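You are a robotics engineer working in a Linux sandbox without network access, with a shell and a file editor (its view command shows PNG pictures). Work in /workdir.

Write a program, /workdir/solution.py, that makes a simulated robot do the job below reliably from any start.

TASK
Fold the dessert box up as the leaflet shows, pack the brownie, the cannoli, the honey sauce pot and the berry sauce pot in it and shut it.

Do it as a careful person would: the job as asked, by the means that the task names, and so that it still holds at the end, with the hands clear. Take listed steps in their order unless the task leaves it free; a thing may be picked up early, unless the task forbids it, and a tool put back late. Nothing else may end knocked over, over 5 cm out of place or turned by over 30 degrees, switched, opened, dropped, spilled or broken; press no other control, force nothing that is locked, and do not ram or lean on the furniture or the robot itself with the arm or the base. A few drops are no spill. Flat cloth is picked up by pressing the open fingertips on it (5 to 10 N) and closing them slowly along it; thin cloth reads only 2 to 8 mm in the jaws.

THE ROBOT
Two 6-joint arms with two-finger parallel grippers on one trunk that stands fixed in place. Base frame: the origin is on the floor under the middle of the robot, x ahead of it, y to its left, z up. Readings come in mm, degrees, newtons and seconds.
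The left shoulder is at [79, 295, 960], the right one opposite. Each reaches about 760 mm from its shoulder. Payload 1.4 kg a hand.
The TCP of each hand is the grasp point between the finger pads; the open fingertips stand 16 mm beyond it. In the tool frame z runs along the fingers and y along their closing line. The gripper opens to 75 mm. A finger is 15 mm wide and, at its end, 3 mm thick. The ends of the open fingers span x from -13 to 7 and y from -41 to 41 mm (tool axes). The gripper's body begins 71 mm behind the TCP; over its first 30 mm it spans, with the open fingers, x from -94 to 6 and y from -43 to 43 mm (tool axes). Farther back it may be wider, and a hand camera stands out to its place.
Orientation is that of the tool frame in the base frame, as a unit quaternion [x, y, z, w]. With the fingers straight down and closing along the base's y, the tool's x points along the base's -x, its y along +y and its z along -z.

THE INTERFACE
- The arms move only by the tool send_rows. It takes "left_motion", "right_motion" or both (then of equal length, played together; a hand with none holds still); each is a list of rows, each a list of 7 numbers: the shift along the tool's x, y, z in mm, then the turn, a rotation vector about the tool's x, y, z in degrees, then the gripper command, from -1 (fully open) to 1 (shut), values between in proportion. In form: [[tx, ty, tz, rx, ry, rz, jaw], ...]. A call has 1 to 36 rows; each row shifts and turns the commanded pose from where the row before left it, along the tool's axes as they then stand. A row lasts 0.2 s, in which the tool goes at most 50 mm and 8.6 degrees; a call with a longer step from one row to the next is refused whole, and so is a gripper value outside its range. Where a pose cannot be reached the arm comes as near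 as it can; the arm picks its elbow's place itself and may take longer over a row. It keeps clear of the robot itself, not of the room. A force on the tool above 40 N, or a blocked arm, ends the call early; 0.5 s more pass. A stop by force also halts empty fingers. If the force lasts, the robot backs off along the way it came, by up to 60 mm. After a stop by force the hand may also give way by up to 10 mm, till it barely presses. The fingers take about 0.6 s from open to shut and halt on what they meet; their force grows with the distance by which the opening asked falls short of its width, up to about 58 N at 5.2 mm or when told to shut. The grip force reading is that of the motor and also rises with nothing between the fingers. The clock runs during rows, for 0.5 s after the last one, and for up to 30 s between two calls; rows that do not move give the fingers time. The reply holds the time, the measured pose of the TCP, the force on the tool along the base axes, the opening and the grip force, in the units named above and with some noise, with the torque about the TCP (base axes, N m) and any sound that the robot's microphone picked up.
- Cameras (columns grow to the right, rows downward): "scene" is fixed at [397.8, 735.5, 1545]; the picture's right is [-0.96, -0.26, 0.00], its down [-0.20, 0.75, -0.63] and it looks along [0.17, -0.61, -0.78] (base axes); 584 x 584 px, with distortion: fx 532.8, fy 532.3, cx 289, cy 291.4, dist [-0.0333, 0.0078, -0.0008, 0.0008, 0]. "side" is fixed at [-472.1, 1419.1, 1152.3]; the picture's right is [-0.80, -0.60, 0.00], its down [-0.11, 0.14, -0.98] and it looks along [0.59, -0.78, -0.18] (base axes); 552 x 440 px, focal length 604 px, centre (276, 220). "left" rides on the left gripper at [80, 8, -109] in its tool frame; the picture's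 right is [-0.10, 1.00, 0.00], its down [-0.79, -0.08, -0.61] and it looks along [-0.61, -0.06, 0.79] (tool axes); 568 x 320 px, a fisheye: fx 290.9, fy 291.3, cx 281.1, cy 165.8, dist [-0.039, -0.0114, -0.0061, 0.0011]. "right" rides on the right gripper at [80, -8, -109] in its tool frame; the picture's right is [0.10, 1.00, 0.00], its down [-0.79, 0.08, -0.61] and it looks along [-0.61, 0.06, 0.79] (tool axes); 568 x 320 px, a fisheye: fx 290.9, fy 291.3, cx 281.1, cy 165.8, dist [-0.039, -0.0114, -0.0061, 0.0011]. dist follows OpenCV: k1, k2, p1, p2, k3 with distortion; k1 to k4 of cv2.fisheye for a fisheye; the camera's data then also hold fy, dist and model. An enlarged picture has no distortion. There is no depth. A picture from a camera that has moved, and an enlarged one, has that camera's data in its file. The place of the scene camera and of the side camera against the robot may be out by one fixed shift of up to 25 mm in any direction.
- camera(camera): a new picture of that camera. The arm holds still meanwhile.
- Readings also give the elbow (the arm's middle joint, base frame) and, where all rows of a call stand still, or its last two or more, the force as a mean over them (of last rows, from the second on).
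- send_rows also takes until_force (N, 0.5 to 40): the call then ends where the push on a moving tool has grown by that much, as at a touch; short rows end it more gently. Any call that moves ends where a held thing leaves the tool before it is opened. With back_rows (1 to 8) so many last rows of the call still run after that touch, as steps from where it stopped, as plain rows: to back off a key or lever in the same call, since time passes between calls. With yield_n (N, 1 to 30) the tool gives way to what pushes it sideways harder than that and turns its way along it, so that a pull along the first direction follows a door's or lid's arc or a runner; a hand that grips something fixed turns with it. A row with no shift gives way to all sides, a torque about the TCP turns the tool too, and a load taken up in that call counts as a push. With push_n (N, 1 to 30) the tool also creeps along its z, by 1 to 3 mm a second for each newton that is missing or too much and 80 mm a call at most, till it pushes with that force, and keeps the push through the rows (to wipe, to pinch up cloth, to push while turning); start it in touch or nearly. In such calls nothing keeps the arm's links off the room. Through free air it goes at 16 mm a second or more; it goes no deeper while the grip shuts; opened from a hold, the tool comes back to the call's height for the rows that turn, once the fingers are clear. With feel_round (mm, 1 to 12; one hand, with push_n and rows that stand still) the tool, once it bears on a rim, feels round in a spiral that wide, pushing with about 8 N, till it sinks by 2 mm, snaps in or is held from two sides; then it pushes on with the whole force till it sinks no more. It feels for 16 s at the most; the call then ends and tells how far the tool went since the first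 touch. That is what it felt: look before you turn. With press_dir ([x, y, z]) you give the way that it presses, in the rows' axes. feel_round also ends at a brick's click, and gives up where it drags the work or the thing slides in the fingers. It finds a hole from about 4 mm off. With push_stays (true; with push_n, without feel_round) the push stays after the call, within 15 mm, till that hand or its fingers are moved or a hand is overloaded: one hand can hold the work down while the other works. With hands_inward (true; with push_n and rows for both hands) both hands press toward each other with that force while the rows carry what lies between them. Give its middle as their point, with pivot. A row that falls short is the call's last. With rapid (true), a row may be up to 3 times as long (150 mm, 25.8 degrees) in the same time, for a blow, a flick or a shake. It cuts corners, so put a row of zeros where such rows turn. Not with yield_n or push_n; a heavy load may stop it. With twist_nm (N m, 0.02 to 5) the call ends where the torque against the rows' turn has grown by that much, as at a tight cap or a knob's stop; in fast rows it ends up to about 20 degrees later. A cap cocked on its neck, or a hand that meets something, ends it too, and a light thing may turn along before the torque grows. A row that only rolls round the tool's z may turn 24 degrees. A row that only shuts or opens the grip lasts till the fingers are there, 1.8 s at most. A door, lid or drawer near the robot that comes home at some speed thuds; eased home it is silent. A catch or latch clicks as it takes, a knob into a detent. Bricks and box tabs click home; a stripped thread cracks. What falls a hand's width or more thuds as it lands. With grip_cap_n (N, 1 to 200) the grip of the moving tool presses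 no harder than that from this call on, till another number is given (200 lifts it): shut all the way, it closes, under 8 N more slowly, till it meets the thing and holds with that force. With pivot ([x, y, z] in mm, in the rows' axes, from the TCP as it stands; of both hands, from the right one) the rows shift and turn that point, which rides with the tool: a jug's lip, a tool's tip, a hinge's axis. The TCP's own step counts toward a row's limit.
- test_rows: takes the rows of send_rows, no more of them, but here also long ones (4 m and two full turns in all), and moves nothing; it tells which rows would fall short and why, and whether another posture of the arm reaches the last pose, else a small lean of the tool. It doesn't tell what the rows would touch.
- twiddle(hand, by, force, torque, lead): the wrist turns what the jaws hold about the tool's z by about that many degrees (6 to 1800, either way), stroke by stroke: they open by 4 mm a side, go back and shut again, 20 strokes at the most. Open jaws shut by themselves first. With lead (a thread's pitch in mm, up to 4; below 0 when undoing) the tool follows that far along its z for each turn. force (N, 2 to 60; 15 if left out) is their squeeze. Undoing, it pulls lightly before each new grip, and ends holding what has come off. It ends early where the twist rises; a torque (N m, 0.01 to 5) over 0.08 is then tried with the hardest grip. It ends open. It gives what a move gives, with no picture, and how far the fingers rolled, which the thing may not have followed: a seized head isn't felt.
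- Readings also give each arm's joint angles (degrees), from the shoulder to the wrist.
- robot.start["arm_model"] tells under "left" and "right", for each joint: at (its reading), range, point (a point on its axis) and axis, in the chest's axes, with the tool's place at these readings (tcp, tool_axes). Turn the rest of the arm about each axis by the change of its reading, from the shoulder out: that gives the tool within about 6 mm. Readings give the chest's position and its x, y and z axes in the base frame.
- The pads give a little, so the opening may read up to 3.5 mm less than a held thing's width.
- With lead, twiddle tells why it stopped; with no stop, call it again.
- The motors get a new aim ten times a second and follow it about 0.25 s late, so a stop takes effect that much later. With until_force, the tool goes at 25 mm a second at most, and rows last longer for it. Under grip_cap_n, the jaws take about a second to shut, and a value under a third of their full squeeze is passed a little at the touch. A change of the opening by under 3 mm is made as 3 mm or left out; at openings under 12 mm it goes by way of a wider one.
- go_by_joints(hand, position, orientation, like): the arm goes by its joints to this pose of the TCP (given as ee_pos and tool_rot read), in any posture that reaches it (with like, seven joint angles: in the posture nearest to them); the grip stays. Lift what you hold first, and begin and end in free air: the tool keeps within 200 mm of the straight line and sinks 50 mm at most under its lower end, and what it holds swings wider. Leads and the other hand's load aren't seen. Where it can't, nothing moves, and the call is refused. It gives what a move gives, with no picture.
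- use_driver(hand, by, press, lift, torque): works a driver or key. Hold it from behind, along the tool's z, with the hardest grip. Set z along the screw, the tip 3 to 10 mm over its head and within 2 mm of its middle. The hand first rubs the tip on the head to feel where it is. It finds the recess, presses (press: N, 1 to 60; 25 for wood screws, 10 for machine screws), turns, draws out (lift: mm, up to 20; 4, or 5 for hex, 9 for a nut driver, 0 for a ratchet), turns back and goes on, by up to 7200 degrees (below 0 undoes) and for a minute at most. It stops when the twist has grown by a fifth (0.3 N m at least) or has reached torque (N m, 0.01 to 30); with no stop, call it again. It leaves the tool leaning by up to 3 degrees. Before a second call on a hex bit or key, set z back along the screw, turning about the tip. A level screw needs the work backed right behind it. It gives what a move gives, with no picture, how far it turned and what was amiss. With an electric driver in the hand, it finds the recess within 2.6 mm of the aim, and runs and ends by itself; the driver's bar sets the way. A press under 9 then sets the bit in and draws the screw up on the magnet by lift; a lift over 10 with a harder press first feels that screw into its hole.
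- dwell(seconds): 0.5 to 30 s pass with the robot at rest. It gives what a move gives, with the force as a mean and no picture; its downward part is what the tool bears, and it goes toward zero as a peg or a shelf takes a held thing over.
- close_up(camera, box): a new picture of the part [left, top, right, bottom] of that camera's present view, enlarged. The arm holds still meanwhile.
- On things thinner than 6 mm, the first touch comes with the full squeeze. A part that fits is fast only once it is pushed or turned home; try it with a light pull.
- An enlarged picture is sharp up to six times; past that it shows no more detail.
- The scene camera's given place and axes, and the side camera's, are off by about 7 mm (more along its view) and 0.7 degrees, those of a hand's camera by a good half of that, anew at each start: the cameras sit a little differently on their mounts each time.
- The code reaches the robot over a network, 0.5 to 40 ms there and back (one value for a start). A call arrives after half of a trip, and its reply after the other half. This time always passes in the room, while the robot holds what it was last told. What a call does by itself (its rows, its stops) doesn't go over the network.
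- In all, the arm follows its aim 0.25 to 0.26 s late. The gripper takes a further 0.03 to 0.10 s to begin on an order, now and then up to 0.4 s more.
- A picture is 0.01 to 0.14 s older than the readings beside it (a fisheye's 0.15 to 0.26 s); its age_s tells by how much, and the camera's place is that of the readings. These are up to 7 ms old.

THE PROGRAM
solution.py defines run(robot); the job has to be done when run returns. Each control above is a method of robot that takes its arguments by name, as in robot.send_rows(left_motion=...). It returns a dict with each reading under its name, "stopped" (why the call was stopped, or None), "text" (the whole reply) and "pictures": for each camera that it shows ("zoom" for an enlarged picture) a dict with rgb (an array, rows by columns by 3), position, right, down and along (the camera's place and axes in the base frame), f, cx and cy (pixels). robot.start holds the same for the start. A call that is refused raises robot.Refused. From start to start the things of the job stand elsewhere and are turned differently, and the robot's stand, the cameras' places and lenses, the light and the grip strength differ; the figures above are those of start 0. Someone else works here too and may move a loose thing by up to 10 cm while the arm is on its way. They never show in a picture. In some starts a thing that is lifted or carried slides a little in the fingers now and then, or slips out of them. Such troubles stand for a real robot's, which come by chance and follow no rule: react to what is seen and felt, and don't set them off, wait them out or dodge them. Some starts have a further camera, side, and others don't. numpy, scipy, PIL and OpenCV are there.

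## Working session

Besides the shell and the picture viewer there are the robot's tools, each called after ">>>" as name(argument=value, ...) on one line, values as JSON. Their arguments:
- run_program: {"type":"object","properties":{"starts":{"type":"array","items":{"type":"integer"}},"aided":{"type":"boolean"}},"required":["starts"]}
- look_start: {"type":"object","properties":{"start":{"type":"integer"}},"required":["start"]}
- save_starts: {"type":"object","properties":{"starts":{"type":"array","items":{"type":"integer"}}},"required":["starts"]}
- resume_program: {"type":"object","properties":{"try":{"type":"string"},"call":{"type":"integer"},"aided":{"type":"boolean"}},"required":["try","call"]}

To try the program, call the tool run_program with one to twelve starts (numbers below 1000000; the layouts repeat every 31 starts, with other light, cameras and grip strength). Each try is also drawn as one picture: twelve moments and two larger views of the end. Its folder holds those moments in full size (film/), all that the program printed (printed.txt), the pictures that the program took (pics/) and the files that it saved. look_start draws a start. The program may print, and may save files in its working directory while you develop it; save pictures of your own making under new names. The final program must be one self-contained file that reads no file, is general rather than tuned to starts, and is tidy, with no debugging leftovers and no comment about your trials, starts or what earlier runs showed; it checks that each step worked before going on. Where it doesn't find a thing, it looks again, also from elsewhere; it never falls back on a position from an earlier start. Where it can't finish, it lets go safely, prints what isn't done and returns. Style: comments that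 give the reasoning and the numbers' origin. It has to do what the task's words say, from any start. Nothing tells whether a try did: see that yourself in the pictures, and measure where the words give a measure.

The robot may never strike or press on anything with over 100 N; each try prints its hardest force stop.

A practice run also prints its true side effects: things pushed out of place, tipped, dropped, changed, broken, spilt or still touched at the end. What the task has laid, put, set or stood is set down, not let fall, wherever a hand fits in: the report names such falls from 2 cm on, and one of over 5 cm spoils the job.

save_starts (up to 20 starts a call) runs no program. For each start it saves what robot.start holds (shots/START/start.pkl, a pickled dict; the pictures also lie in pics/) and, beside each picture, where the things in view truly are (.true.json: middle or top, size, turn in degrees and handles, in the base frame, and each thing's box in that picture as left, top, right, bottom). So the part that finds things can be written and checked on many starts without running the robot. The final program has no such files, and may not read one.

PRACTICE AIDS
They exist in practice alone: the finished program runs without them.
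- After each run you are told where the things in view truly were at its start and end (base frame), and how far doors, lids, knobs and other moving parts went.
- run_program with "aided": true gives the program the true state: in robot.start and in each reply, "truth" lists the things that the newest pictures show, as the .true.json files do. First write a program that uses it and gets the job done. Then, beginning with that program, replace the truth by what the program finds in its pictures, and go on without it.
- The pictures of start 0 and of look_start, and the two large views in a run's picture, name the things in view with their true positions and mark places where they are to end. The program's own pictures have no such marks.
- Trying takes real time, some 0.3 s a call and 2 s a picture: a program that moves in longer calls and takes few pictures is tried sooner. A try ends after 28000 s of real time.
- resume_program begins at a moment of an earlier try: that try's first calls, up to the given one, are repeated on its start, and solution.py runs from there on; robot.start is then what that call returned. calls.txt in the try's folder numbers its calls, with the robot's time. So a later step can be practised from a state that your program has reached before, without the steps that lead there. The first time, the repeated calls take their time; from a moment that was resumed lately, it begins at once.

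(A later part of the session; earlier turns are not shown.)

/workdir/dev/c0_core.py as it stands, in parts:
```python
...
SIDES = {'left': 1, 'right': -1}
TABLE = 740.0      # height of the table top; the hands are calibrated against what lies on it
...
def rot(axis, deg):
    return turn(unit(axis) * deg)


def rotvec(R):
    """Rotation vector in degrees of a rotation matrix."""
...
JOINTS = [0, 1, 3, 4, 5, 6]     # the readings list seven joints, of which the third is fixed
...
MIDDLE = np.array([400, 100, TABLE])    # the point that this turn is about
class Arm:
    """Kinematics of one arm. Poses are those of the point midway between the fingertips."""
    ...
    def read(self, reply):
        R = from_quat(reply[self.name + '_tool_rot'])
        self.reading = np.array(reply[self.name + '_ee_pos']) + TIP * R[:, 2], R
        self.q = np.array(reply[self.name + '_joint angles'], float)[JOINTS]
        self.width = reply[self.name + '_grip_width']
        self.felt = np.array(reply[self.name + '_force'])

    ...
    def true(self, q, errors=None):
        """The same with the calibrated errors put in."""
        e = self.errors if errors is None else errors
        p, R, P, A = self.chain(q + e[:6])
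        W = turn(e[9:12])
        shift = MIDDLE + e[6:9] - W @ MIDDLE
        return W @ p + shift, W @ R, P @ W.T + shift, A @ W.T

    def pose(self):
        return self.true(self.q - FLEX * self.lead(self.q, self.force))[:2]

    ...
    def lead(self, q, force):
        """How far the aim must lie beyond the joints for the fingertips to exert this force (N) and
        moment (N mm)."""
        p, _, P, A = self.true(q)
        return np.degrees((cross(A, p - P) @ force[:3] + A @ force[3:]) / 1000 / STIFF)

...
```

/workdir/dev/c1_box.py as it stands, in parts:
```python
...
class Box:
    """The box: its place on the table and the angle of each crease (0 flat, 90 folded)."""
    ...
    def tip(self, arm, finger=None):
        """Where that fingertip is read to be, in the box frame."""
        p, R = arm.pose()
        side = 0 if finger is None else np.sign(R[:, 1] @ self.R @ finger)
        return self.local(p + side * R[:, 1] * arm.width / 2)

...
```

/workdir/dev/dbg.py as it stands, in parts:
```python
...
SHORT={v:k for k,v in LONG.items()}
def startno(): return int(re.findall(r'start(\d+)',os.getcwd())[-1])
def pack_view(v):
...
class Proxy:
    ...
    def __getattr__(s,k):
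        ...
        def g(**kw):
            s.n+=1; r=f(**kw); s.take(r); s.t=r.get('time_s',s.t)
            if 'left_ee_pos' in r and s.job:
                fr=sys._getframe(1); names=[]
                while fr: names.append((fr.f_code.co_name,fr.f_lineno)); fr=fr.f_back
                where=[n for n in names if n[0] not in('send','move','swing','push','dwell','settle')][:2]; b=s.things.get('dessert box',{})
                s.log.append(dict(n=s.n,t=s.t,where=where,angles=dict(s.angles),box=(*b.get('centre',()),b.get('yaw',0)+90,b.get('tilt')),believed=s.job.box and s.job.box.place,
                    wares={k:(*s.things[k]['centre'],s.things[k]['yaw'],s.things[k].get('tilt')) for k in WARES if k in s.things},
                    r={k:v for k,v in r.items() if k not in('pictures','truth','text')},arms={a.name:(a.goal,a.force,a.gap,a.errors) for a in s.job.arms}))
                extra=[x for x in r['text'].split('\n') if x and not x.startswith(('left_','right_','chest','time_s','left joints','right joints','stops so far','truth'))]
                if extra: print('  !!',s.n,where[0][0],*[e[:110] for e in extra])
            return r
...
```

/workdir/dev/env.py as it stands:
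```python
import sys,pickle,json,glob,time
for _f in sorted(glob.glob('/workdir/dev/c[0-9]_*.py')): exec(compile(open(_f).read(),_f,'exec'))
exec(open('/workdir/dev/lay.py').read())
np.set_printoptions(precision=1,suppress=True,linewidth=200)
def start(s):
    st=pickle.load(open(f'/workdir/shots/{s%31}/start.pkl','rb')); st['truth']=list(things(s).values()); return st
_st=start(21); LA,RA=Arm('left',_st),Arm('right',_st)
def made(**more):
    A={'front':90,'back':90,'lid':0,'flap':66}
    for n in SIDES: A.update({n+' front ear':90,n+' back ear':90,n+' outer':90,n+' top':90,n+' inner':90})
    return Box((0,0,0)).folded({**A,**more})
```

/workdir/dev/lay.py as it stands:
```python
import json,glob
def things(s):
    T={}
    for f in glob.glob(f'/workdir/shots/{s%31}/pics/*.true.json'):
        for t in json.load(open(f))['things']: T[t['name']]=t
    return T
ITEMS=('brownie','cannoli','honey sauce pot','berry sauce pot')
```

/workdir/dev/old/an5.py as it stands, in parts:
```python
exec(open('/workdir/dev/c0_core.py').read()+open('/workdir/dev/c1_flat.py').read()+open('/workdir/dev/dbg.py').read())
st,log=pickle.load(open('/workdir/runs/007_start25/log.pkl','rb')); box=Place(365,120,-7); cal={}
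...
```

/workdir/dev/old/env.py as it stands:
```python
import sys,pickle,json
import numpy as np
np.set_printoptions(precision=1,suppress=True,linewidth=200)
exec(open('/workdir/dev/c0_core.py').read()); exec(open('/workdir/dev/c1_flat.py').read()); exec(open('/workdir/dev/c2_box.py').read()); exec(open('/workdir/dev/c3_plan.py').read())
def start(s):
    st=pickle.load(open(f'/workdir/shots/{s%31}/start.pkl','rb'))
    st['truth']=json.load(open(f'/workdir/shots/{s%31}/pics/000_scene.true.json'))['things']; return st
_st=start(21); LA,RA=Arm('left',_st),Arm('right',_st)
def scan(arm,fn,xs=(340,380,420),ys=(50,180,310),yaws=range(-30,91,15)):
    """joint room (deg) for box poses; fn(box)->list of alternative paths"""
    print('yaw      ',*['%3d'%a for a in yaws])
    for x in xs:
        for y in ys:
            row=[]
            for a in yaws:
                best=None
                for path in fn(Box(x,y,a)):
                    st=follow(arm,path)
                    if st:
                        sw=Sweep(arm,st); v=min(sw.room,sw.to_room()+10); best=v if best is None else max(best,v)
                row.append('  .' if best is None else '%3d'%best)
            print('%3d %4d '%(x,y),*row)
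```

```bash
cd /workdir; python3 - <<'E'
s=open('dev/dbg.py').read()
s=s.replace("def startno():","import builtins\ndef print(*a,**k):\n    with open('my.txt','a') as f: builtins.print(*a,file=f)\ndef startno():")
s=s.replace("believed=s.job.box and s.job.box.place,","believed=s.job.box and s.job.box.place,T=s.job.T,")
open('dev/dbg.py','w').write(s)
E
cat > dev/lg.py <<'E'
"""lg.py run start first last [l|r|lr] [finger dir e.g. -x]: per-call log in the true box frame"""
exec(open('/workdir/dev/env.py').read())
d=glob.glob('/workdir/runs/%03d_start%s'%(int(sys.argv[1]),sys.argv[2]))[0]; L=pickle.load(open(d+'/log.pkl','rb')); a,b=int(sys.argv[3]),int(sys.argv[4]); hands=sys.argv[5] if len(sys.argv)>5 else 'lr'
fin={'-x':-X,'x':X,'y':Y,'-y':-Y}.get(sys.argv[6]) if len(sys.argv)>6 else None
SHORT={'front':'F','back':'B','lid':'lid','flap':'tk'}
for n in SIDES: SHORT.update({n+' '+v:n[0]+k for k,v in dict(fe='front ear',be='back ear',O='outer',T='top',I='inner',w='wing').items()})
T=L[-1].get('T')
if T is None: T=np.array([float(v) for v in re.search(r'T \[(.*?)\]',open(d+'/printed.txt').read())[1].split()])
st=start(int(sys.argv[2])); sp=glob.glob('/workdir/dev/ck/%s_*.pkl'%sys.argv[2]); st=pickle.load(open(sp[0],'rb'))['start'] if sp else st
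A={n:Arm(n,st) for n in SIDES}; prev={}; pb=None; I=lambda v:'('+','.join('%d'%round(x) for x in v)+')'
for e in L:
    if e['n']<a-1 or e['n']>b: continue
    t=e['box']; box=Box((*(rot(Z,T[2])@(np.array([*t[:2],TABLE])-MIDDLE)+MIDDLE)[:2]+T[:2],t[3]+T[2])); out='%d %.0f %s:%d '%(e['n'],e['t'],*e['where'][0])
    for n,arm in A.items():
        if n[0] not in hands: continue
        arm.goal,arm.force,arm.gap,arm.errors=e['arms'][n]; arm.read(e['r']); g=arm.true(arm.goal)
        out+='%s%s e%s/%d f%s F%s w%.0f '%(n[0].upper(),I(box.tip(arm,fin)),I((arm.pose()[0]-g[0])@box.R),np.linalg.norm(rotvec(arm.pose()[1]@g[1].T)),I(arm.force[:3]@box.R),I(arm.felt@box.R),arm.width)
    cur='box%s%s'%(I(box.place),' t%s'%t[4] if t[4] else '')
    if cur!=pb: out+=cur
    pb=cur; out+=''.join(' %s=%.0f'%(SHORT[k],v) for k,v in e['angles'].items() if abs(v-prev.get(k,v))>1.5)
    for k,v in e['angles'].items():
        if abs(v-prev.get(k,1e9))>1.5: prev[k]=v
    if e['n']>=a: print(out)
E
python3 dev/lg.py 67 21 104 176 l | cut -c1-150 | awk 'NR<18 || NR>42'; python3 dev/lg.py 67 21 158 170 r | cut -c1-150
```

```text
104 180 raise_back:1568 L(62,52,92) e(-17,12,-6)/4 f(-3,0,-1) F(1,0,4) w75 box(399,157,51) B=113 lid=6
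105 181 raise_back:1569 L(54,55,47) e(-31,15,-8)/7 f(-5,0,-2) F(0,0,5) w75  B=135 lid=4
106 182 raise_back:1569 L(59,52,41) e(-16,12,-6)/4 f(-2,-1,-4) F(3,0,3) w75  rbe=-2 lbe=-2 lid=2
107 183 raise_back:1569 L(55,52,37) e(-9,12,-2)/4 f(0,-1,-5) F(3,1,15) w75  B=140 rbe=-5 lbe=-5
108 184 raise_back:1569 L(52,52,34) e(-3,12,6)/3 f(2,-2,-9) F(4,4,24) w75  B=143 rbe=-11 lbe=-11
109 184 raise_back:1569 L(50,53,31) e(-5,13,3)/3 f(2,-5,-14) F(1,7,26) w75  B=146 rbe=-19 lbe=-19
110 192 raise_back:1570 L(44,54,18) e(-12,14,-10)/4 f(2,-5,-14) F(-1,3,14) w75  B=161 rbe=-72 lbe=-72
111 194 raise_back:1571 L(146,32,134) e(4,-7,3)/2 f(0,0,0) F(0,0,-3) w75  B=96 rbe=-36 tk=65
112 196 let_go:365 L(142,38,133) e(0,-2,2)/0 f(0,0,0) F(-1,-1,-4) w75 
113 199 travel:912 L(30,137,255) e(2,0,2)/1 f(0,0,0) F(3,-2,2) w75 
115 202 travel:912 L(30,138,254) e(1,0,1)/1 f(0,0,0) F(4,-2,2) w75  lbe=-36
119 203 mark:1923 L(30,138,254) e(1,0,1)/1 f(0,0,0) F(3,-2,2) w75 
120 223 travel:912 L(28,139,253) e(0,2,0)/0 f(0,0,0) F(2,-2,1) w75 
121 226 travel:912 L(-98,21,87) e(0,3,-3)/1 f(0,0,0) F(0,7,-1) w50 
122 227 take:1376 L(-83,40,28) e(-1,5,-1)/1 f(0,0,0) F(-2,-1,2) w50 
123 229 take:1377 L(-77,38,39) e(8,5,6)/2 f(0,0,0) F(0,-3,0) w2 box(405,165,50) t1 F=70 B=94
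124 230 take:1381 L(-66,38,38) e(7,4,4)/2 f(0,0,-4) F(0,3,2) w2 box(404,163,50) F=86
162 293 lift_side:1624 L(-66,47,37) e(3,-3,3)/2 f(0,0,-19) F(3,3,23) w2 box(510,248,-21) F=90 rO=10 rT=8 rI=7
163 294 lift_side:1627 L(-67,46,37) e(3,-3,3)/2 f(0,0,-19) F(2,2,23) w2  rO=17 rT=16 rI=14
164 295 lift_side:1628 L(-67,46,37) e(3,-4,3)/2 f(0,0,-19) F(3,3,22) w2  rO=2 rT=17
165 296 lift_side:1628 L(-66,46,37) e(3,-3,2)/2 f(0,0,-19) F(3,1,21) w2  rI=-1
166 297 lift_side:1628 L(-66,46,37) e(3,-3,2)/2 f(0,0,-19) F(3,1,22) w2 
167 298 lift_side:1628 L(-67,47,37) e(3,-3,2)/2 f(0,0,-19) F(2,1,21) w2 box(510,247,-21)
168 302 lift_side:1629 L(-67,47,37) e(3,-4,3)/2 f(0,0,-19) F(4,2,21) w2 
169 304 lift_side:1630 L(-66,47,37) e(4,-4,3)/2 f(0,0,-19) F(2,3,22) w2  lbe=-27
173 306 mark:1923 L(-66,47,37) e(4,-4,3)/2 f(0,0,-19) F(2,2,22) w2 
174 307 travel:912 L(-66,47,37) e(4,-4,3)/2 f(0,0,-19) F(2,3,23) w2 
175 310 lift_side:1622 L(-63,43,84) e(5,-3,-6)/1 f(0,0,0) F(-8,-5,0) w2 box(527,245,-21) t20 F=70 rfe=67
176 311 lift_side:1623 L(-62,43,85) e(5,-2,-4)/1 f(0,0,0) F(-6,-5,0) w2 
158 285 mark:1923 R(53,-152,20) e(1,-7,-9)/1 f(0,0,0) F(3,6,-3) w0 box(503,249,-22)
159 287 travel:912 R(-15,-285,20) e(0,-10,-10)/3 f(0,0,0) F(0,2,-2) w0 
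160 289 lift_side:1622 R(-31,-283,30) e(1,-2,0)/0 f(0,0,0) F(1,2,-2) w0 box(521,248,-22) t20 F=70 B=86
161 290 lift_side:1623 R(-31,-232,12) e(1,0,1)/0 f(0,0,0) F(0,-4,4) w0 box(521,248,-22) t21
162 293 lift_side:1624 R(-23,-226,27) e(3,-3,-1)/0 f(0,0,1) F(0,-3,-4) w0 box(510,248,-21) F=90 rO=10 rT=8 rI=7
163 294 lift_side:1627 R(-18,-213,60) e(-1,-2,-4)/0 f(0,1,1) F(0,-2,-5) w0  rO=17 rT=16 rI=14
164 295 lift_side:1628 R(-18,-129,132) e(-1,8,13)/3 f(0,1,0) F(-3,-8,1) w0  rO=2 rT=17
165 296 lift_side:1628 R(-21,-81,88) e(-3,-10,-20)/2 f(0,1,-2) F(-3,-8,1) w0  rI=-1
166 297 lift_side:1628 R(-19,-68,66) e(-2,-11,-18)/2 f(0,1,-2) F(-3,-10,1) w0 
167 298 lift_side:1628 R(-17,-70,34) e(1,-13,-21)/3 f(0,-1,-2) F(-3,-12,1) w0 box(510,247,-21)
168 302 lift_side:1629 R(-17,-70,35) e(1,-14,-21)/3 f(0,-1,-2) F(-2,-10,2) w0 
169 304 lift_side:1630 R(-19,-205,148) e(-1,-3,-2)/1 f(0,0,0) F(2,6,0) w0  lbe=-27
```

```bash
cd /workdir; grep -l "sweep\|lift" runs/0[3-6]*/printed.txt | tail -8 | tr '\n' ' '; grep -n "def sweep\|def lift" dev/old/*.py | tail -8
```

```text
runs/033_start21/printed.txt runs/034_start21/printed.txt runs/037_start21/printed.txt runs/038_start21/printed.txt runs/041_start21/printed.txt runs/044_start21/printed.txt runs/046_start21/printed.txt runs/058_start21/printed.txt dev/old/e35.py:39:def lifted(b,o,h,f=0):
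dev/old/e35.py:80:def sweep(L,name):
dev/old/e36.py:39:def lifted(b,o,h,f=0):
dev/old/e36.py:80:def sweep(L,name):
dev/old/e37.py:39:def lifted(b,o,h,f=0):
dev/old/e37.py:80:def sweep(L,name):
dev/old/e38.py:39:def lifted(b,o,h,f=0):
dev/old/e38.py:80:def sweep(L,name):
```

```bash
cd /workdir; python3 dev/lg.py 67 19 213 246 r | cut -c1-150
```

```text
213 362 travel:912 R(-21,-279,21) e(-6,-4,-9)/1 f(0,0,0) F(1,0,4) w0 
214 364 lift_side:1622 R(-37,-277,25) e(-3,-2,-5)/0 f(0,0,0) F(1,0,3) w0 box(437,169,-3) t20 F=69 B=88
215 365 lift_side:1623 R(-36,-227,9) e(-4,-1,-2)/0 f(0,0,0) F(-3,-1,5) w0 box(436,169,-3) t20
216 368 lift_side:1624 R(-24,-223,26) e(-3,-2,-2)/1 f(0,0,1) F(3,0,-5) w0 box(425,168,-3) F=91 rO=12 rT=7 rI=6 B=90
217 369 lift_side:1627 R(-22,-199,66) e(-4,4,2)/1 f(0,1,1) F(-2,-2,-5) w0  rO=28 rT=10 rI=9
218 370 lift_side:1628 R(-18,-125,123) e(-1,4,3)/1 f(0,1,0) F(-5,-4,1) w0  rO=75 rT=8 rI=7 rbe=88
219 372 lift_side:1628 R(-19,-67,102) e(-3,-4,-6)/0 f(0,1,-1) F(-4,-6,3) w0  rfe=90 rO=90 rT=34 rI=14 rbe=90
220 373 lift_side:1628 R(-19,-53,76) e(-3,-4,-7)/0 f(0,1,-2) F(-5,-6,3) w0  rT=68
221 374 lift_side:1628 R(-19,-54,49) e(-3,-5,-6)/1 f(0,-1,-2) F(-4,-6,4) w0  rT=99
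222 377 lift_side:1629 R(-18,-55,48) e(-2,-6,-7)/1 f(0,-1,-2) F(-5,-4,4) w0 
223 379 lift_side:1630 R(-10,-195,154) e(7,0,4)/1 f(0,0,0) F(5,2,-1) w0  rT=56 rI=2
224 384 travel:912 R(-28,-130,242) e(0,0,-5)/1 f(0,0,0) F(-5,-6,-5) w0  lbe=-34
229 385 mark:1923 R(-29,-131,242) e(0,0,-5)/1 f(0,0,0) F(-5,-6,-3) w0 
230 388 travel:912 R(11,-106,119) e(-2,-4,-7)/1 f(0,0,0) F(1,1,3) w75  rO=50 rbe=86
231 389 roll_side:1644 R(12,-99,88) e(0,-2,-1)/1 f(0,0,0) F(0,0,5) w75  rO=45 rT=90 rI=5
232 390 roll_side:1645 R(14,-93,80) e(2,-3,11)/0 f(0,1,-2) F(-8,-11,12) w75  rT=110
233 391 roll_side:1645 R(21,-101,62) e(21,-13,5)/4 f(1,3,-6) F(-4,-9,8) w70 box(430,173,-1) rO=30 rT=116 B=88 rbe=82
234 395 roll_side:1646 R(26,-31,36) e(-6,63,21)/12 f(0,4,-1) F(-2,5,6) w32 box(428,172,-2) rO=64 rT=71 rI=42 rbe=87
235 396 roll_side:1648 R(38,-83,29) e(7,22,14)/4 f(0,1,3) F(5,8,-1) w0 box(428,171,-2) rO=35 rI=29 rbe=85
236 399 roll_side:1656 R(55,-96,13) e(18,-8,-3)/3 f(9,-1,-22) F(-3,-1,20) w0 box(427,171,-2) rfe=85 rO=16 rT=90 rI=38 rbe=75
237 400 roll_side:1656 R(60,-84,11) e(22,2,-4)/4 f(9,-1,-22) F(-1,-1,18) w34 box(427,170,-3) rfe=83 rO=10 rT=63 rI=27 B=81 rbe=40
238 402 roll_side:1656 R(63,-78,19) e(25,10,3)/6 f(12,-2,-30) F(1,3,4) w34  rfe=84
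239 404 let_go:365 R(10,-78,42) e(-1,-2,-7)/0 f(0,0,0) F(5,6,-2) w54 box(425,168,-5) rfe=77 rO=12 rbe=61
240 405 regain:302 R(11,-79,41) e(0,-3,-8)/0 f(0,0,0) F(0,-2,0) w54 
241 409 travel:912 R(-25,-138,243) e(-1,-2,-4)/0 f(0,0,0) F(-2,-1,-4) w54  lbe=-31
246 410 mark:1923 R(-25,-138,244) e(-1,-2,-3)/0 f(0,0,0) F(-1,-1,-4) w54 
```

```bash
cd /workdir; python3 dev/lg.py 67 6 200 207 r | cut -c1-150; echo; python3 dev/lg.py 67 6 241 247 r | cut -c1-150; echo;  python3 dev/lg.py 67 14 263 270 r | cut -c1-150; echo; python3 dev/lg.py 67 21 150 156 r | cut -c1-150; echo;  python3 dev/lg.py 67 19 202 208 r | cut -c1-150
```

```text
200 344 travel:912 R(96,-173,47) e(-5,-3,-10)/1 f(0,0,0) F(-8,-6,1) w0 
201 346 fold_ear:1610 R(89,-143,7) e(-2,-6,-17)/2 f(0,0,0) F(9,7,-5) w0  rbe=-8
202 348 fold_ear:1611 R(43,-65,48) e(5,14,17)/5 f(2,2,0) F(-5,-11,3) w0  rbe=54 B=79
203 353 fold_ear:1612 R(44,-69,46) e(6,10,14)/4 f(2,2,0) F(-5,-11,2) w0 
204 355 fold_ear:1613 R(55,-156,13) e(3,-11,-16)/3 f(0,0,0) F(5,6,-4) w0  rfe=80 rbe=28

241 402 travel:912 R(92,-188,56) e(4,-3,-1)/1 f(0,0,0) F(-8,-5,1) w0 
242 404 fold_ear:1610 R(69,-149,10) e(-7,-6,-16)/2 f(0,0,0) F(7,5,-5) w0 
243 406 fold_ear:1611 R(44,-59,53) e(4,20,20)/6 f(2,2,0) F(-5,-11,2) w0  rbe=137
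244 411 fold_ear:1612 R(45,-63,53) e(5,16,20)/5 f(2,2,0) F(-6,-11,2) w0 
245 413 fold_ear:1613 R(60,-155,17) e(5,-10,-13)/2 f(0,0,0) F(5,6,-4) w0 box(395,314,-4) rfe=67 rbe=79

263 447 travel:912 R(98,-168,50) e(-6,-6,-10)/3 f(0,0,0) F(1,0,2) w0 
264 448 fold_ear:1610 R(95,-135,18) e(-1,-3,-8)/1 f(0,0,0) F(6,3,-4) w0  rbe=-14
265 451 fold_ear:1611 R(41,-61,46) e(6,18,17)/5 f(2,2,0) F(-2,-7,2) w0  rbe=56
266 456 fold_ear:1612 R(41,-65,43) e(6,14,14)/4 f(2,2,0) F(-3,-7,3) w0 
267 458 fold_ear:1613 R(55,-156,17) e(4,-11,-11)/3 f(0,0,0) F(4,2,-3) w0 box(421,211,-11) rfe=84 rbe=14
268 463 travel:912 R(0,-139,245) e(2,2,-2)/0 f(0,0,0) F(-1,-3,-1) w0 box(422,211,-11) B=84

150 273 travel:912 R(101,-167,47) e(-5,-5,-9)/1 f(0,0,0) F(-6,-6,2) w0 
151 274 fold_ear:1610 R(102,-141,11) e(5,-9,-13)/2 f(0,0,0) F(7,4,-3) w0  rbe=-27
152 276 fold_ear:1611 R(38,-69,37) e(1,10,6)/3 f(2,2,0) F(-4,-14,1) w0  rbe=137
153 282 fold_ear:1612 R(39,-71,35) e(1,8,4)/2 f(2,2,0) F(-3,-13,1) w0 
154 283 fold_ear:1613 R(54,-160,13) e(2,-15,-16)/3 f(0,0,0) F(4,5,-4) w0  rfe=77 rbe=77

202 341 travel:912 R(100,-164,52) e(-6,-6,-7)/2 f(0,0,0) F(2,1,2) w0 
203 342 fold_ear:1610 R(105,-132,31) e(7,-2,6)/2 f(0,0,0) F(8,4,-2) w0 box(424,169,-4) B=82 rbe=-24
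204 345 fold_ear:1611 R(40,-66,41) e(4,14,12)/4 f(2,2,0) F(-4,-6,2) w0  rbe=147
205 350 fold_ear:1612 R(41,-69,40) e(5,11,11)/3 f(2,2,0) F(-5,-5,3) w0 
206 352 fold_ear:1613 R(58,-155,22) e(7,-9,-6)/2 f(0,0,0) F(1,0,3) w0 box(423,169,-4) rfe=88 rbe=85
207 356 travel:912 R(-26,-136,243) e(-1,0,-4)/0 f(0,0,0) F(0,0,-3) w0 
```

```bash
cd /workdir; cat > /tmp/a.py <<'E'
exec(open('/workdir/dev/env.py').read())
import collections
rows=collections.defaultdict(list)
for s in (21,6,14,19,1,24):
    L=pickle.load(open(f'/workdir/runs/067_start{s}/log.pkl','rb'))
    for e0,e in zip(L,L[1:]):
        for n in SIDES:
            g,f,gap,_=e['arms'][n]; g0=e0['arms'][n][0]; q=np.array(e['r'][n+'_joint angles'])[JOINTS]
            if s in(6,14) and n=='right' and e['n'] in ((200,201,202,204) if s==6 else (263,264,265)): print(s,e['n'],'goal',g,'moved',g-g0,'err',q-g)
            if e['where'][0][0] in('travel','survey','watch') and np.abs(g-g0).max()>5 and not f.any(): rows[s,n].append(np.r_[q-g,np.sign(g-g0)])
for k,v in rows.items():
    v=np.array(v); print(k,len(v),'mean',v[:,:6].mean(0),'sd',v[:,:6].std(0),'with way',(v[:,:6]*v[:,6:]).mean(0))
E
python3 /tmp/a.py; sed -n '/^def ears/,/^def sweep/p' dev/old/e38.py | head -50 | cut -c1-260
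```

```text
6 200 goal [34.  60.7 69.3  6.1 58.8 60.8] moved [-25.8  12.6 -15.   -4.4 -25.4  81.5] err [ 0.   0.7  0.7 -0.2 -0.5 -0.4]
6 201 goal [37.6 67.7 63.5  3.3 61.2 63.8] moved [ 3.6  7.  -5.7 -2.8  2.4  3.1] err [-0.3  1.8 -0.9  1.5  0.1 -0. ]
6 202 goal [ 61.3  66.6  55.   16.4 122.7  63.8] moved [23.8 -1.1 -8.5 13.1 61.4  0. ] err [-0.1 -1.1  1.  -5.1 -0.6  0.7]
6 204 goal [ 48.7  51.5  92.1 -15.8  93.9  61.6] moved [-12.7 -15.   37.2 -32.2 -28.8  -2.2] err [-0.3  1.2 -0.   1.4  1.9  0.4]
14 263 goal [23.5 50.1 89.   0.6 56.6 57. ] moved [-28.3  12.8  39.5 -66.5 -33.5 109.2] err [-0.1  0.5  0.1  2.5  0.2 -0.1]
14 264 goal [27.1 56.3 86.6 -5.  58.9 60.3] moved [ 3.6  6.2 -2.4 -5.6  2.4  3.3] err [-0.1  0.8 -0.1  0.4  0.2  0. ]
14 265 goal [ 54.7  50.3  88.6  -0.3 123.1  63.4] moved [27.6 -6.   2.   4.8 64.1  3.1] err [-0.  -0.4 -0.4 -4.5 -0.7  0.7]
(21, 'right') 31 mean [ 0.   0.3  0.6  1.   0.2 -0.1] sd [0.4 0.5 0.5 1.3 0.5 0.3] with way [ 0.2  0.4  0.1 -1.2 -0.1  0.1]
(21, 'left') 20 mean [ 0.1 -0.1  0.6 -0.4  0.1 -0. ] sd [0.3 0.7 0.9 0.8 0.2 0.5] with way [-0.1  0.6 -0.3 -0.2 -0.2 -0.1]
(6, 'right') 31 mean [0.1 0.2 0.2 1.3 0.3 0. ] sd [0.2 0.4 0.7 1.4 0.5 0.4] with way [-0.   0.2  0.1 -1.2 -0.3 -0.2]
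(6, 'left') 26 mean [ 0.1 -0.1  0.3  0.1  0.1 -0. ] sd [0.3 0.8 0.5 0.7 0.3 0.8] with way [ 0.   0.7 -0.2 -0.2 -0.3 -0.3]
(14, 'right') 74 mean [ 0.   0.3  0.4  0.5  0.1 -0.1] sd [0.3 0.5 0.6 1.2 0.2 0.3] with way [ 0.2 -0.  -0.2 -0.6 -0.1  0. ]
(14, 'left') 24 mean [-0.  -0.   0.3  0.1  0.2 -0.2] sd [0.2 0.6 0.5 0.7 0.5 0.6] with way [ 0.   0.4 -0.3 -0.3 -0.3 -0.1]
(19, 'right') 31 mean [ 0.   0.1  0.2  0.5  0.1 -0.1] sd [0.2 0.4 0.4 0.8 0.4 0.5] with way [ 0.1  0.1 -0.1 -0.3 -0.2 -0.2]
(19, 'left') 23 mean [ 0.  -0.3  0.6 -0.1  0.1  0. ] sd [0.3 0.6 0.7 0.7 0.4 0.7] with way [ 0.1  0.3 -0.2 -0.2 -0.3 -0.2]
(1, 'right') 24 mean [ 0.  -0.2  0.8 -0.3  0.1 -0.2] sd [0.2 0.6 1.1 0.8 0.4 0.4] with way [-0.  -0.2 -0.1 -0.3 -0.1 -0.1]
(1, 'left') 22 mean [-0.1 -0.1  0.2  0.2 -0.1 -0. ] sd [0.3 1.  0.5 0.7 0.2 0.7] with way [-0.   0.9 -0.1  0.1  0.   0. ]
(24, 'right') 27 mean [-0.   0.1 -0.1  0.4  0.1 -0.1] sd [0.2 0.3 0.5 0.5 0.6 0.5] with way [ 0.1  0.1 -0.1 -0.1 -0.2 -0. ]
(24, 'left') 25 mean [-0.  -0.1  0.2  0.1  0.  -0.1] sd [0.2 0.8 0.4 0.5 0.3 0.6] with way [-0.1  0.6 -0.3  0.  -0.  -0.1]
def ears(L,name):
    g=L.g; b=L.sense(); arm=getattr(g,name); L.only=['F','B',name[0]+'fe',name[0]+'be',name[0]+'w','lid']; s=SIDES[name]
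    for p,wall in zip(ear_plans(L,b,name,resting(g.other(arm))),('front','back')):
        travel(g,arm,p[0],L.box,0); g.move({arm:p[1:3]},150); L.go(arm,p[3:6],'85',100); L.go(arm,p[6:8],None,100)
        g.reply=L.robot.dwell(seconds=5); L.rep(arm,'5s')
        L.go(arm,p[8:],'off',200); L.box.angles['%s %s ear'%(name,wall)]=78; L.sense()
    L.sense()
    if real() and min(L.box.angles[name+' front ear'],L.box.angles[name+' back ear'])<55: raise SystemExit
def under(L,name):
    g=L.g; b=L.sense(); s=SIDES[name]; arm=getattr(g,name); h=g.other(arm); c=name[0]; L.only=['F','B',c+'O',c+'T',c+'I',c+'fe',c+'be']; o=L.mem['o']; u=s*Y
    P=L.mem['P']=best(L,b,name,resting(h)); travel(g,arm,P[0][0],b)
    L.go(h,[lifted(b,o,0),lifted(b,o,25),lifted(b,o,55)],'lift',100); L.go(arm,P[0][1:],'under',100,-u); L.shot([0,s*170,40],150)
    g.move({h:[lifted(b,o,25),lifted(b,o,0,2),lifted(b,o,0,20)],arm:P[1][:1]},80,wait=1); L.rep(h,'down'); L.sense(); estimate(L,h)
def sweep(L,name):
```

```bash
cd /workdir; python3 dev/lg.py 67 1 120 144 lr | cut -c1-200 | grep -v "travel\|mark"; echo; python3 dev/lg.py 67 1 164 166 r | cut -c1-150;  python3 dev/lg.py 67 14 186 199 r | cut -c1-150 | grep -v "mark"
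```

```text
121 191 raise_back:1550 L(33,137,257) e(-1,2,4)/0 f(0,0,0) F(1,-1,2) w70 R(16,-213,13) e(-4,2,-3)/1 f(0,0,0) F(0,-1,2) w0 
122 193 raise_back:1552 L(33,137,257) e(-1,2,4)/0 f(0,0,0) F(2,0,2) w70 R(21,-213,0) e(-2,3,-3)/0 f(5,-2,-17) F(-4,-1,19) w0 
124 197 raise_back:1556 L(260,42,22) e(-2,2,-2)/0 f(0,0,0) F(0,1,3) w66 R(21,-214,0) e(-2,3,-2)/0 f(5,-2,-17) F(-4,1,20) w0 
125 198 raise_back:1557 L(254,40,20) e(3,0,-3)/0 f(0,0,0) F(7,-4,1) w2 R(21,-213,1) e(0,4,-2)/0 f(5,-2,-17) F(-4,1,18) w0 box(378,164,56) tk=90
126 201 raise_back:1560 L(28,37,200) e(1,-2,-2)/1 f(-2,0,0) F(5,5,-1) w2 R(21,-214,1) e(0,3,-2)/0 f(5,-2,-17) F(-4,0,19) w0 box(378,164,56) t2 rO=2 B=90 lid=9 tk=50
127 205 raise_back:1561 L(28,39,200) e(0,-1,-2)/0 f(-2,0,0) F(5,5,0) w2 R(21,-213,1) e(0,3,-2)/0 f(5,-2,-17) F(-4,1,20) w0 box(378,163,56) t2
128 207 raise_back:1562 L(178,37,165) e(2,3,-6)/2 f(0,0,0) F(-2,6,-2) w2 R(19,-214,0) e(0,3,-2)/0 f(5,-2,-17) F(-5,-1,18) w0 box(376,159,58) t2 rO=0 B=49 lid=1 tk=67
129 209 let_go:365 L(147,49,238) e(3,0,2)/0 f(0,0,0) F(1,1,-3) w60 R(19,-214,1) e(1,3,-2)/1 f(5,-2,-17) F(-4,1,20) w0 box(376,159,58)
136 216 raise_back:1568 L(59,48,92) e(-24,9,-6)/6 f(-3,0,-1) F(-2,0,6) w75 R(21,-214,2) e(2,2,-1)/1 f(5,-2,-17) F(-5,1,19) w0 box(374,155,59) B=24 lid=119 tk=75
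137 217 raise_back:1569 L(31,55,50) e(-34,10,-5)/8 f(-5,0,-2) F(-1,0,7) w75 R(21,-213,1) e(3,2,-2)/1 f(5,-1,-17) F(-3,0,17) w0 box(385,172,54) B=36 lid=134 tk=71
138 218 raise_back:1569 L(31,56,45) e(-24,11,-2)/6 f(-1,-1,-5) F(-2,0,13) w75 R(22,-213,1) e(4,2,-2)/1 f(5,-1,-17) F(-2,2,17) w0  B=33 lw=-2 lid=137
139 219 raise_back:1569 L(30,55,42) e(-14,11,3)/4 f(2,-1,-8) F(-2,2,23) w75 R(22,-213,1) e(4,2,-2)/1 f(5,-1,-17) F(-2,1,16) w0  lw=-6 lid=139
140 220 raise_back:1569 L(28,56,36) e(-8,13,8)/4 f(5,-3,-15) F(-3,6,34) w75 R(22,-213,0) e(4,2,-3)/1 f(5,-1,-17) F(-3,0,16) w0  B=30 lw=-10 lid=141 tk=69
141 220 raise_back:1569 L(28,57,35) e(-8,13,7)/4 f(5,-5,-17) F(-4,8,33) w75 R(22,-213,0) e(4,2,-3)/1 f(5,-1,-17) F(-3,1,17) w0  lw=-13
142 228 raise_back:1570 L(29,55,33) e(-6,12,5)/3 f(5,-5,-17) F(-4,7,31) w75 R(22,-213,0) e(4,2,-3)/1 f(5,-1,-17) F(-4,0,18) w0  B=24 lw=-22 lid=145 tk=66
143 230 raise_back:1571 L(61,61,133) e(7,-7,2)/1 f(0,0,0) F(1,-1,-2) w75 R(19,-209,0) e(7,3,-3)/2 f(5,0,-17) F(-6,0,16) w0 box(421,212,41) lw=-9 lid=93 rw=-9 tk=70
144 233 let_go:365 L(55,66,132) e(1,-3,1)/0 f(0,0,0) F(0,-2,-3) w75 R(-21,-208,54) e(5,2,6)/1 f(0,0,0) F(7,0,0) w0  B=38

164 264 travel:912 R(11,-183,44) e(-9,7,-4)/1 f(0,0,0) F(-10,6,2) w0 box(395,158,61)
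165 265 raise_back:1550 R(17,-185,15) e(-3,6,-2)/0 f(0,0,0) F(-1,0,2) w0 
166 267 raise_back:1552 R(19,-197,8) e(3,-1,5)/1 f(4,-2,-17) F(-1,-1,5) w0 box(395,161,62) F=56
186 319 travel:912 R(13,-215,41) e(-7,0,-7)/1 f(0,0,0) F(-9,7,1) w0 
187 320 raise_back:1550 R(15,-215,11) e(-5,0,-5)/1 f(0,0,0) F(0,0,2) w0 
188 322 raise_back:1552 R(27,-217,12) e(3,-3,9)/1 f(4,-2,-17) F(-2,1,5) w0 box(451,84,57)
189 324 let_go:365 R(-19,-193,47) e(-1,2,-7)/0 f(0,0,0) F(9,-5,0) w0 box(449,85,57)
190 325 regain:302 R(-19,-191,45) e(-1,4,-9)/1 f(0,0,0) F(-2,2,0) w0 
191 329 travel:912 R(-123,-13,247) e(0,0,0)/0 f(0,0,0) F(7,-2,3) w0 
196 336 travel:912 R(15,-215,43) e(-5,0,-5)/1 f(0,0,0) F(-7,5,0) w0 
197 336 raise_back:1550 R(15,-215,12) e(-5,0,-4)/1 f(0,0,0) F(1,0,2) w0 
198 338 raise_back:1552 R(25,-216,7) e(2,-1,4)/0 f(4,-2,-17) F(-8,4,20) w0 
199 339 regain:302 R(25,-216,5) e(2,-1,3)/0 f(4,-2,-17) F(-9,4,21) w0 
```

```bash
cd /workdir; python3 dev/lg.py 67 1 129 136 l -x | cut -c1-200; for s in "21 94 104" "24 153 169" "6 146 154" "19 143 151" "14 205 213"; do echo "-- $s"; python3 dev/lg.py 67 $s l -x | cut -c1-170 | grep -v "mark\|let_go"; done
```

```text
129 209 let_go:365 L(120,50,225) e(3,0,2)/0 f(0,0,0) F(1,1,-3) w60 box(376,159,58)
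130 211 travel:912 L(15,143,255) e(-1,1,2)/0 f(0,0,0) F(0,-4,2) w60 
135 213 travel:912 L(218,41,214) e(3,1,-8)/0 f(0,0,0) F(-5,4,-5) w75 
136 216 raise_back:1568 L(22,49,96) e(-24,9,-6)/6 f(-3,0,-1) F(-2,0,6) w75 box(374,155,59) B=24 lid=119 tk=75
-- 21 94 104
94 164 raise_back:1560 L(25,42,193) e(-1,1,-8)/0 f(-2,0,0) F(4,4,-2) w2 box(402,161,50) t1 rO=-4 B=92 rI=2 lid=9 tk=47
95 168 raise_back:1561 L(25,42,194) e(-2,1,-7)/0 f(-2,0,0) F(5,5,-2) w2 
96 170 raise_back:1562 L(173,38,165) e(1,2,-5)/1 f(0,0,0) F(-3,6,-2) w2 box(400,158,51) t1 rO=0 B=52 rI=0 lid=2 tk=63
98 174 travel:912 L(-4,143,254) e(-1,1,1)/0 f(0,0,0) F(0,-3,2) w60 
103 177 travel:912 L(227,43,204) e(0,3,-9)/0 f(0,0,0) F(-9,6,-4) w75 
104 180 raise_back:1568 L(25,52,95) e(-17,12,-6)/4 f(-3,0,-1) F(1,0,4) w75 box(399,157,51) B=113 lid=6
-- 24 153 169
154 268 travel:912 L(9,141,257) e(-2,1,4)/1 f(0,0,0) F(0,-3,2) w60 
159 270 travel:912 L(230,40,204) e(0,0,-6)/0 f(0,0,0) F(-6,4,-3) w75 
160 274 raise_back:1568 L(32,46,100) e(-9,6,0)/2 f(-3,0,-1) F(2,0,6) w75 box(361,143,52) B=110
161 275 raise_back:1569 L(42,39,59) e(-8,-1,3)/2 f(-5,0,-2) F(3,-1,8) w74 box(360,142,53) B=117 rw=-1 lid=-9
162 276 raise_back:1569 L(36,41,55) e(-3,0,6)/2 f(-4,0,-5) F(9,1,20) w74 box(360,141,53) B=122 lid=-16
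163 276 raise_back:1569 L(44,38,40) e(13,-2,2)/2 f(-3,-1,-10) F(9,1,14) w74 box(359,140,53) lid=-18
164 277 raise_back:1569 L(50,36,29) e(25,-4,4)/4 f(-4,-1,-13) F(10,2,18) w74 box(358,138,54) B=125 lid=-21
165 278 raise_back:1569 L(51,36,27) e(25,-3,2)/5 f(-7,-2,-14) F(13,4,18) w74 
166 286 raise_back:1570 L(50,36,27) e(23,-4,2)/5 f(-7,-2,-14) F(11,3,18) w74 box(358,137,54) lid=-23
167 288 raise_back:1571 L(132,20,135) e(2,-8,4)/2 f(0,0,0) F(0,-1,-1) w75 box(350,124,59) B=80 lid=-7
169 293 travel:912 L(43,139,258) e(1,-3,6)/2 f(0,0,0) F(1,-2,3) w75  B=69
-- 6 146 154
146 251 raise_back:1562 L(173,44,167) e(2,4,-3)/1 f(0,0,0) F(-2,7,-2) w2 box(388,179,61) t2 B=50 lid=2 tk=65
148 255 travel:912 L(13,143,256) e(-1,0,4)/1 f(0,0,0) F(0,-4,2) w60  B=43
153 257 travel:912 L(231,43,201) e(1,3,-9)/0 f(0,0,0) F(-6,5,-5) w75 
154 261 raise_back:1568 L(25,50,95) e(-16,10,-6)/4 f(-3,0,-1) F(2,1,4) w75 box(388,179,61) rO=-0 B=112 lid=6
-- 19 143 151
143 245 raise_back:1562 L(175,42,168) e(0,7,-2)/1 f(0,0,0) F(-3,6,-3) w2 box(391,157,52) rO=-4 rT=2 rI=2 B=52 lid=1 tk=62
145 249 travel:912 L(1,142,254) e(-1,2,1)/0 f(0,0,0) F(1,-4,3) w60 
150 251 travel:912 L(230,41,208) e(3,1,-4)/0 f(0,0,0) F(-8,6,-5) w75 
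151 255 raise_back:1568 L(25,53,96) e(-18,13,-5)/4 f(-3,0,-1) F(1,1,4) w75 box(390,155,52) B=113 lid=6
-- 14 205 213
205 352 raise_back:1562 L(175,41,166) e(3,3,-4)/1 f(0,0,0) F(-2,8,-3) w2 box(449,83,58) B=50 lid=2 tk=65
207 356 travel:912 L(31,141,255) e(0,-1,2)/0 f(0,0,0) F(1,-5,3) w60  B=42
212 358 travel:912 L(234,42,201) e(2,2,-7)/0 f(0,0,0) F(-7,9,-5) w75 
213 362 raise_back:1568 L(32,47,96) e(-10,8,-4)/3 f(-3,0,-1) F(2,-1,4) w74 box(449,82,59) B=109 lid=6
```

```bash
cd /workdir; cat > /tmp/a.py <<'E'
exec(open('/workdir/dev/env.py').read())
for s in (21,6,14,19,1,24):
    L=pickle.load(open(f'/workdir/runs/067_start{s}/log.pkl','rb')); st=pickle.load(open(glob.glob(f'/workdir/dev/ck/{s}_*')[0],'rb'))['start']
    for e in L:
        if e['where'][0]==('raise_back',1552) or (s,e['n']) in ((19,236),(19,238)):
            a=Arm('right',st); g,f,gap,a.errors=e['arms']['right']; l=1.1*a.lead(g,f); p0,R0=a.true(g)[:2]; p1,R1=a.true(g+l)[:2]
            print(s,e['n'],'q',g,'lead',l,'tcp',(p1-16*R1[:,2]-p0+16*R0[:,2]),'rot %.1f'%np.linalg.norm(rotvec(R1@R0.T)),'tilt %.0f'%np.degrees(np.arccos(-R0[2,2])),e['r']['stopped'] and 'STOP')
E
python3 /tmp/a.py; python3 dev/lg.py 67 1 55 67 l x| cut -c1-170;  python3 dev/lg.py 67 19 42 53 l x| cut -c1-170; python3 dev/lg.py 67 21 38 52 l x| cut -c1-170
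```

```text
21 90 q [32.  65.9 59.7 12.5 86.  -4.3] lead [0.2 7.4 3.7 7.3 0.1 0. ] tcp [ -72.3  -44.2 -102.6] rot 18.5 tilt 40 None
6 140 q [33.  75.8 41.  21.3 86.  41.4] lead [ 0.2  7.9  4.1  8.3  3.6 -1.4] tcp [ -69.8  -58.3 -118.7] rot 20.6 tilt 40 None
14 168 q [22.2 71.5 56.9  0.9 84.9 41.6] lead [ 0.3  7.7  4.  11.2  3.6 -1.8] tcp [ -86.6  -44.  -128.5] rot 23.0 tilt 50 STOP
14 178 q [22.8 75.  43.  21.3 86.4 41.3] lead [ 0.2  7.9  4.1  8.3  3.6 -1.4] tcp [ -78.   -42.2 -118.3] rot 20.6 tilt 40 STOP
14 188 q [22.8 74.8 43.5 21.1 86.4 41.4] lead [ 0.2  7.9  4.1  8.3  3.6 -1.4] tcp [ -78.   -42.2 -118.1] rot 20.6 tilt 40 STOP
14 198 q [22.9 74.5 44.1 20.8 86.4 41.3] lead [ 0.2  7.9  4.1  8.3  3.6 -1.4] tcp [ -77.9  -42.3 -117.8] rot 20.5 tilt 40 None
19 137 q [31.2 64.5 63.3 13.7 85.9 -1.3] lead [0.2 7.3 3.6 7.3 0.2 0. ] tcp [-71.9 -44.5 -99.3] rot 18.2 tilt 40 None
19 236 q [ 51.9  58.3  73.4  21.5 129.   48.6] lead [-2.9  8.2  3.8  2.6 -0.   0.2] tcp [-24.9 -73.5 -89.1] rot 14.8 tilt 48 None
19 238 q [ 52.3  60.4  68.7  27.4 131.1  51. ] lead [-4.1 11.1  5.2  2.7 -0.3  0.5] tcp [ -34.2  -99.  -115. ] rot 19.1 tilt 48 STOP
1 122 q [30.6 64.8 62.8 11.8 84.9 38.5] lead [ 0.1  7.4  3.8  8.3  3.6 -1.4] tcp [ -67.9  -53.8 -106.5] rot 19.8 tilt 40 None
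1 166 q [32.4 69.5 53.2 16.5 86.4 40.3] lead [ 0.   7.7  4.   8.5  3.5 -1.4] tcp [ -68.1  -57.6 -113.2] rot 20.4 tilt 40 STOP
1 176 q [33.  69.8 52.7 16.8 86.7 40.6] lead [ 0.   7.7  4.   8.5  3.4 -1.4] tcp [ -67.6  -58.6 -113.6] rot 20.5 tilt 40 STOP
1 186 q [33.2 69.3 53.8 16.2 86.8 40.7] lead [ 0.   7.7  4.   8.5  3.4 -1.4] tcp [ -67.4  -58.7 -113. ] rot 20.4 tilt 40 None
24 146 q [31.9 68.9 48.9 47.7 86.8 88.6] lead [ 0.2  7.5  3.9  4.2  5.1 -0.8] tcp [-51.9 -51.1 -90.2] rot 16.4 tilt 15 None
24 178 q [32.  69.8 47.2 48.6 86.8 88.5] lead [ 0.2  7.5  3.9  4.2  5.1 -0.8] tcp [-51.8 -51.2 -91. ] rot 16.4 tilt 15 None
24 198 q [37.  65.2 56.3 30.9 88.   2.9] lead [ 0.2  7.2  3.6  3.6 -0.   0. ] tcp [-52.9 -40.8 -85. ] rot 14.4 tilt 28 None
24 218 q [36.9 65.  56.7 30.7 88.   2.9] lead [ 0.2  7.2  3.6  3.6 -0.   0. ] tcp [-52.9 -40.8 -84.8] rot 14.4 tilt 28 None
55 80 curl:1477 L(-55,-43,6) e(2,1,0)/0 f(0,0,0) F(0,4,2) w75 
56 81 curl:1479 L(-67,-35,-3) e(-6,7,-5)/1 f(0,0,-21) F(-1,1,22) w75 
57 82 curl:1482 L(-67,-34,-1) e(0,0,-4)/1 f(0,0,-21) F(2,-3,10) w61 box(343,290,13)
58 85 curl:1486 L(-71,-32,4) e(-7,2,2)/1 f(0,0,-21) F(-7,1,18) w60  F=41
59 87 curl:1489 L(-67,-35,-2) e(-5,-1,-3)/2 f(0,0,-21) F(2,-1,17) w75  F=13
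60 89 curl:1482 L(-66,-35,-2) e(-2,0,-4)/2 f(0,0,-21) F(-1,-1,20) w61 box(340,289,12)
61 92 curl:1486 L(-70,-32,4) e(-9,1,2)/2 f(0,0,-21) F(-6,1,17) w60  F=53
62 94 curl:1489 L(-66,-35,-1) e(-8,-1,-3)/2 f(0,0,-21) F(3,0,12) w75  F=18
63 95 curl:1482 L(-66,-35,-2) e(-1,-2,-4)/1 f(0,0,-21) F(-2,0,21) w60 box(340,288,12)
64 98 curl:1486 L(-70,-31,4) e(-9,2,2)/2 f(0,0,-21) F(-6,0,17) w58  F=58
65 100 curl:1489 L(-65,-35,-2) e(-8,-1,-3)/2 f(0,0,-21) F(2,-1,14) w75  F=25
66 101 curl:1482 L(-61,-36,0) e(-2,-2,-3)/1 f(0,0,-21) F(0,1,0) w69 box(339,288,12)
67 103 let_go:365 L(-58,-40,71) e(7,-6,2)/1 f(0,0,0) F(1,2,-4) w75 box(340,289,12)
42 63 curl:1489 L(-68,54,4) e(-9,1,2)/1 f(0,0,-21) F(2,-1,22) w75  F=12
43 64 curl:1482 L(-69,55,0) e(-6,1,-2)/1 f(0,0,-21) F(-3,1,24) w61 box(403,48,-5)
44 67 curl:1486 L(-65,59,7) e(-5,5,4)/2 f(0,0,-21) F(-6,1,21) w60  F=52
45 69 curl:1489 L(-67,55,4) e(-9,2,2)/1 f(0,0,-21) F(2,0,21) w75  F=17
46 71 curl:1482 L(-68,59,0) e(-5,5,-2)/2 f(0,0,-21) F(-3,0,26) w60 box(402,48,-5)
47 74 curl:1486 L(-65,60,7) e(-6,5,5)/2 f(0,0,-21) F(-5,1,20) w59  F=57
48 76 curl:1489 L(-67,57,4) e(-11,4,3)/2 f(0,0,-21) F(3,-1,18) w75  F=20
49 77 curl:1482 L(-65,56,6) e(-1,2,3)/0 f(0,0,-21) F(0,0,15) w58 
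50 80 curl:1486 L(-66,62,7) e(-7,7,5)/3 f(0,0,-21) F(-6,2,21) w57  F=61
51 82 curl:1489 L(-67,58,4) e(-12,5,2)/2 f(0,0,-21) F(2,-1,21) w75  F=25
52 84 curl:1482 L(-66,58,4) e(-6,4,2)/0 f(0,0,-21) F(2,-1,17) w58 box(399,48,-5)
53 84 curl:1486 L(-60,56,9) e(-8,3,-13)/41 f(0,0,-21) F(3,0,4) w51  F=35
38 56 curl:1477 L(-59,55,3) e(-4,4,-3)/1 f(0,0,0) F(-2,3,2) w75 
39 58 curl:1479 L(-64,54,-3) e(-8,4,-5)/1 f(0,0,-21) F(-1,0,24) w75 
40 59 curl:1482 L(-69,54,-2) e(-4,0,-4)/0 f(0,0,-21) F(4,-2,13) w60 box(372,148,1)
41 62 curl:1486 L(-70,60,4) e(-9,6,2)/2 f(0,0,-21) F(-7,2,17) w60  F=41
42 64 curl:1489 L(-66,54,-1) e(-7,0,-3)/2 f(0,0,-21) F(3,-1,14) w75  F=13
43 66 curl:1482 L(-65,54,-2) e(-2,0,-4)/1 f(0,0,-21) F(-3,2,24) w61 box(370,148,1)
44 68 curl:1486 L(-69,61,3) e(-10,6,0)/2 f(0,0,-21) F(-7,3,17) w60  F=53
45 71 curl:1489 L(-66,55,-1) e(-9,0,-3)/2 f(0,0,-21) F(3,0,16) w75  F=18
46 72 curl:1482 L(-64,56,-2) e(-4,0,-4)/1 f(0,0,-21) F(-2,1,22) w60 box(368,148,2) F=16
47 75 curl:1486 L(-68,62,4) e(-11,7,2)/3 f(0,0,-21) F(-8,2,17) w58  F=59
48 77 curl:1489 L(-63,55,-1) e(-10,0,-2)/3 f(0,0,-21) F(2,-2,15) w75  F=26
49 84 curl:1482 L(-62,52,-1) e(9,-6,-2)/3 f(0,0,-21) F(2,1,11) w4 box(353,150,5) F=81
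50 85 raise_front:1502 L(-64,55,-1) e(-2,4,-6)/1 f(0,0,-6) F(-4,4,2) w2 box(352,150,4) F=89
51 89 travel:912 L(-64,55,-1) e(-2,4,-7)/1 f(0,0,-6) F(-3,3,2) w2 
```

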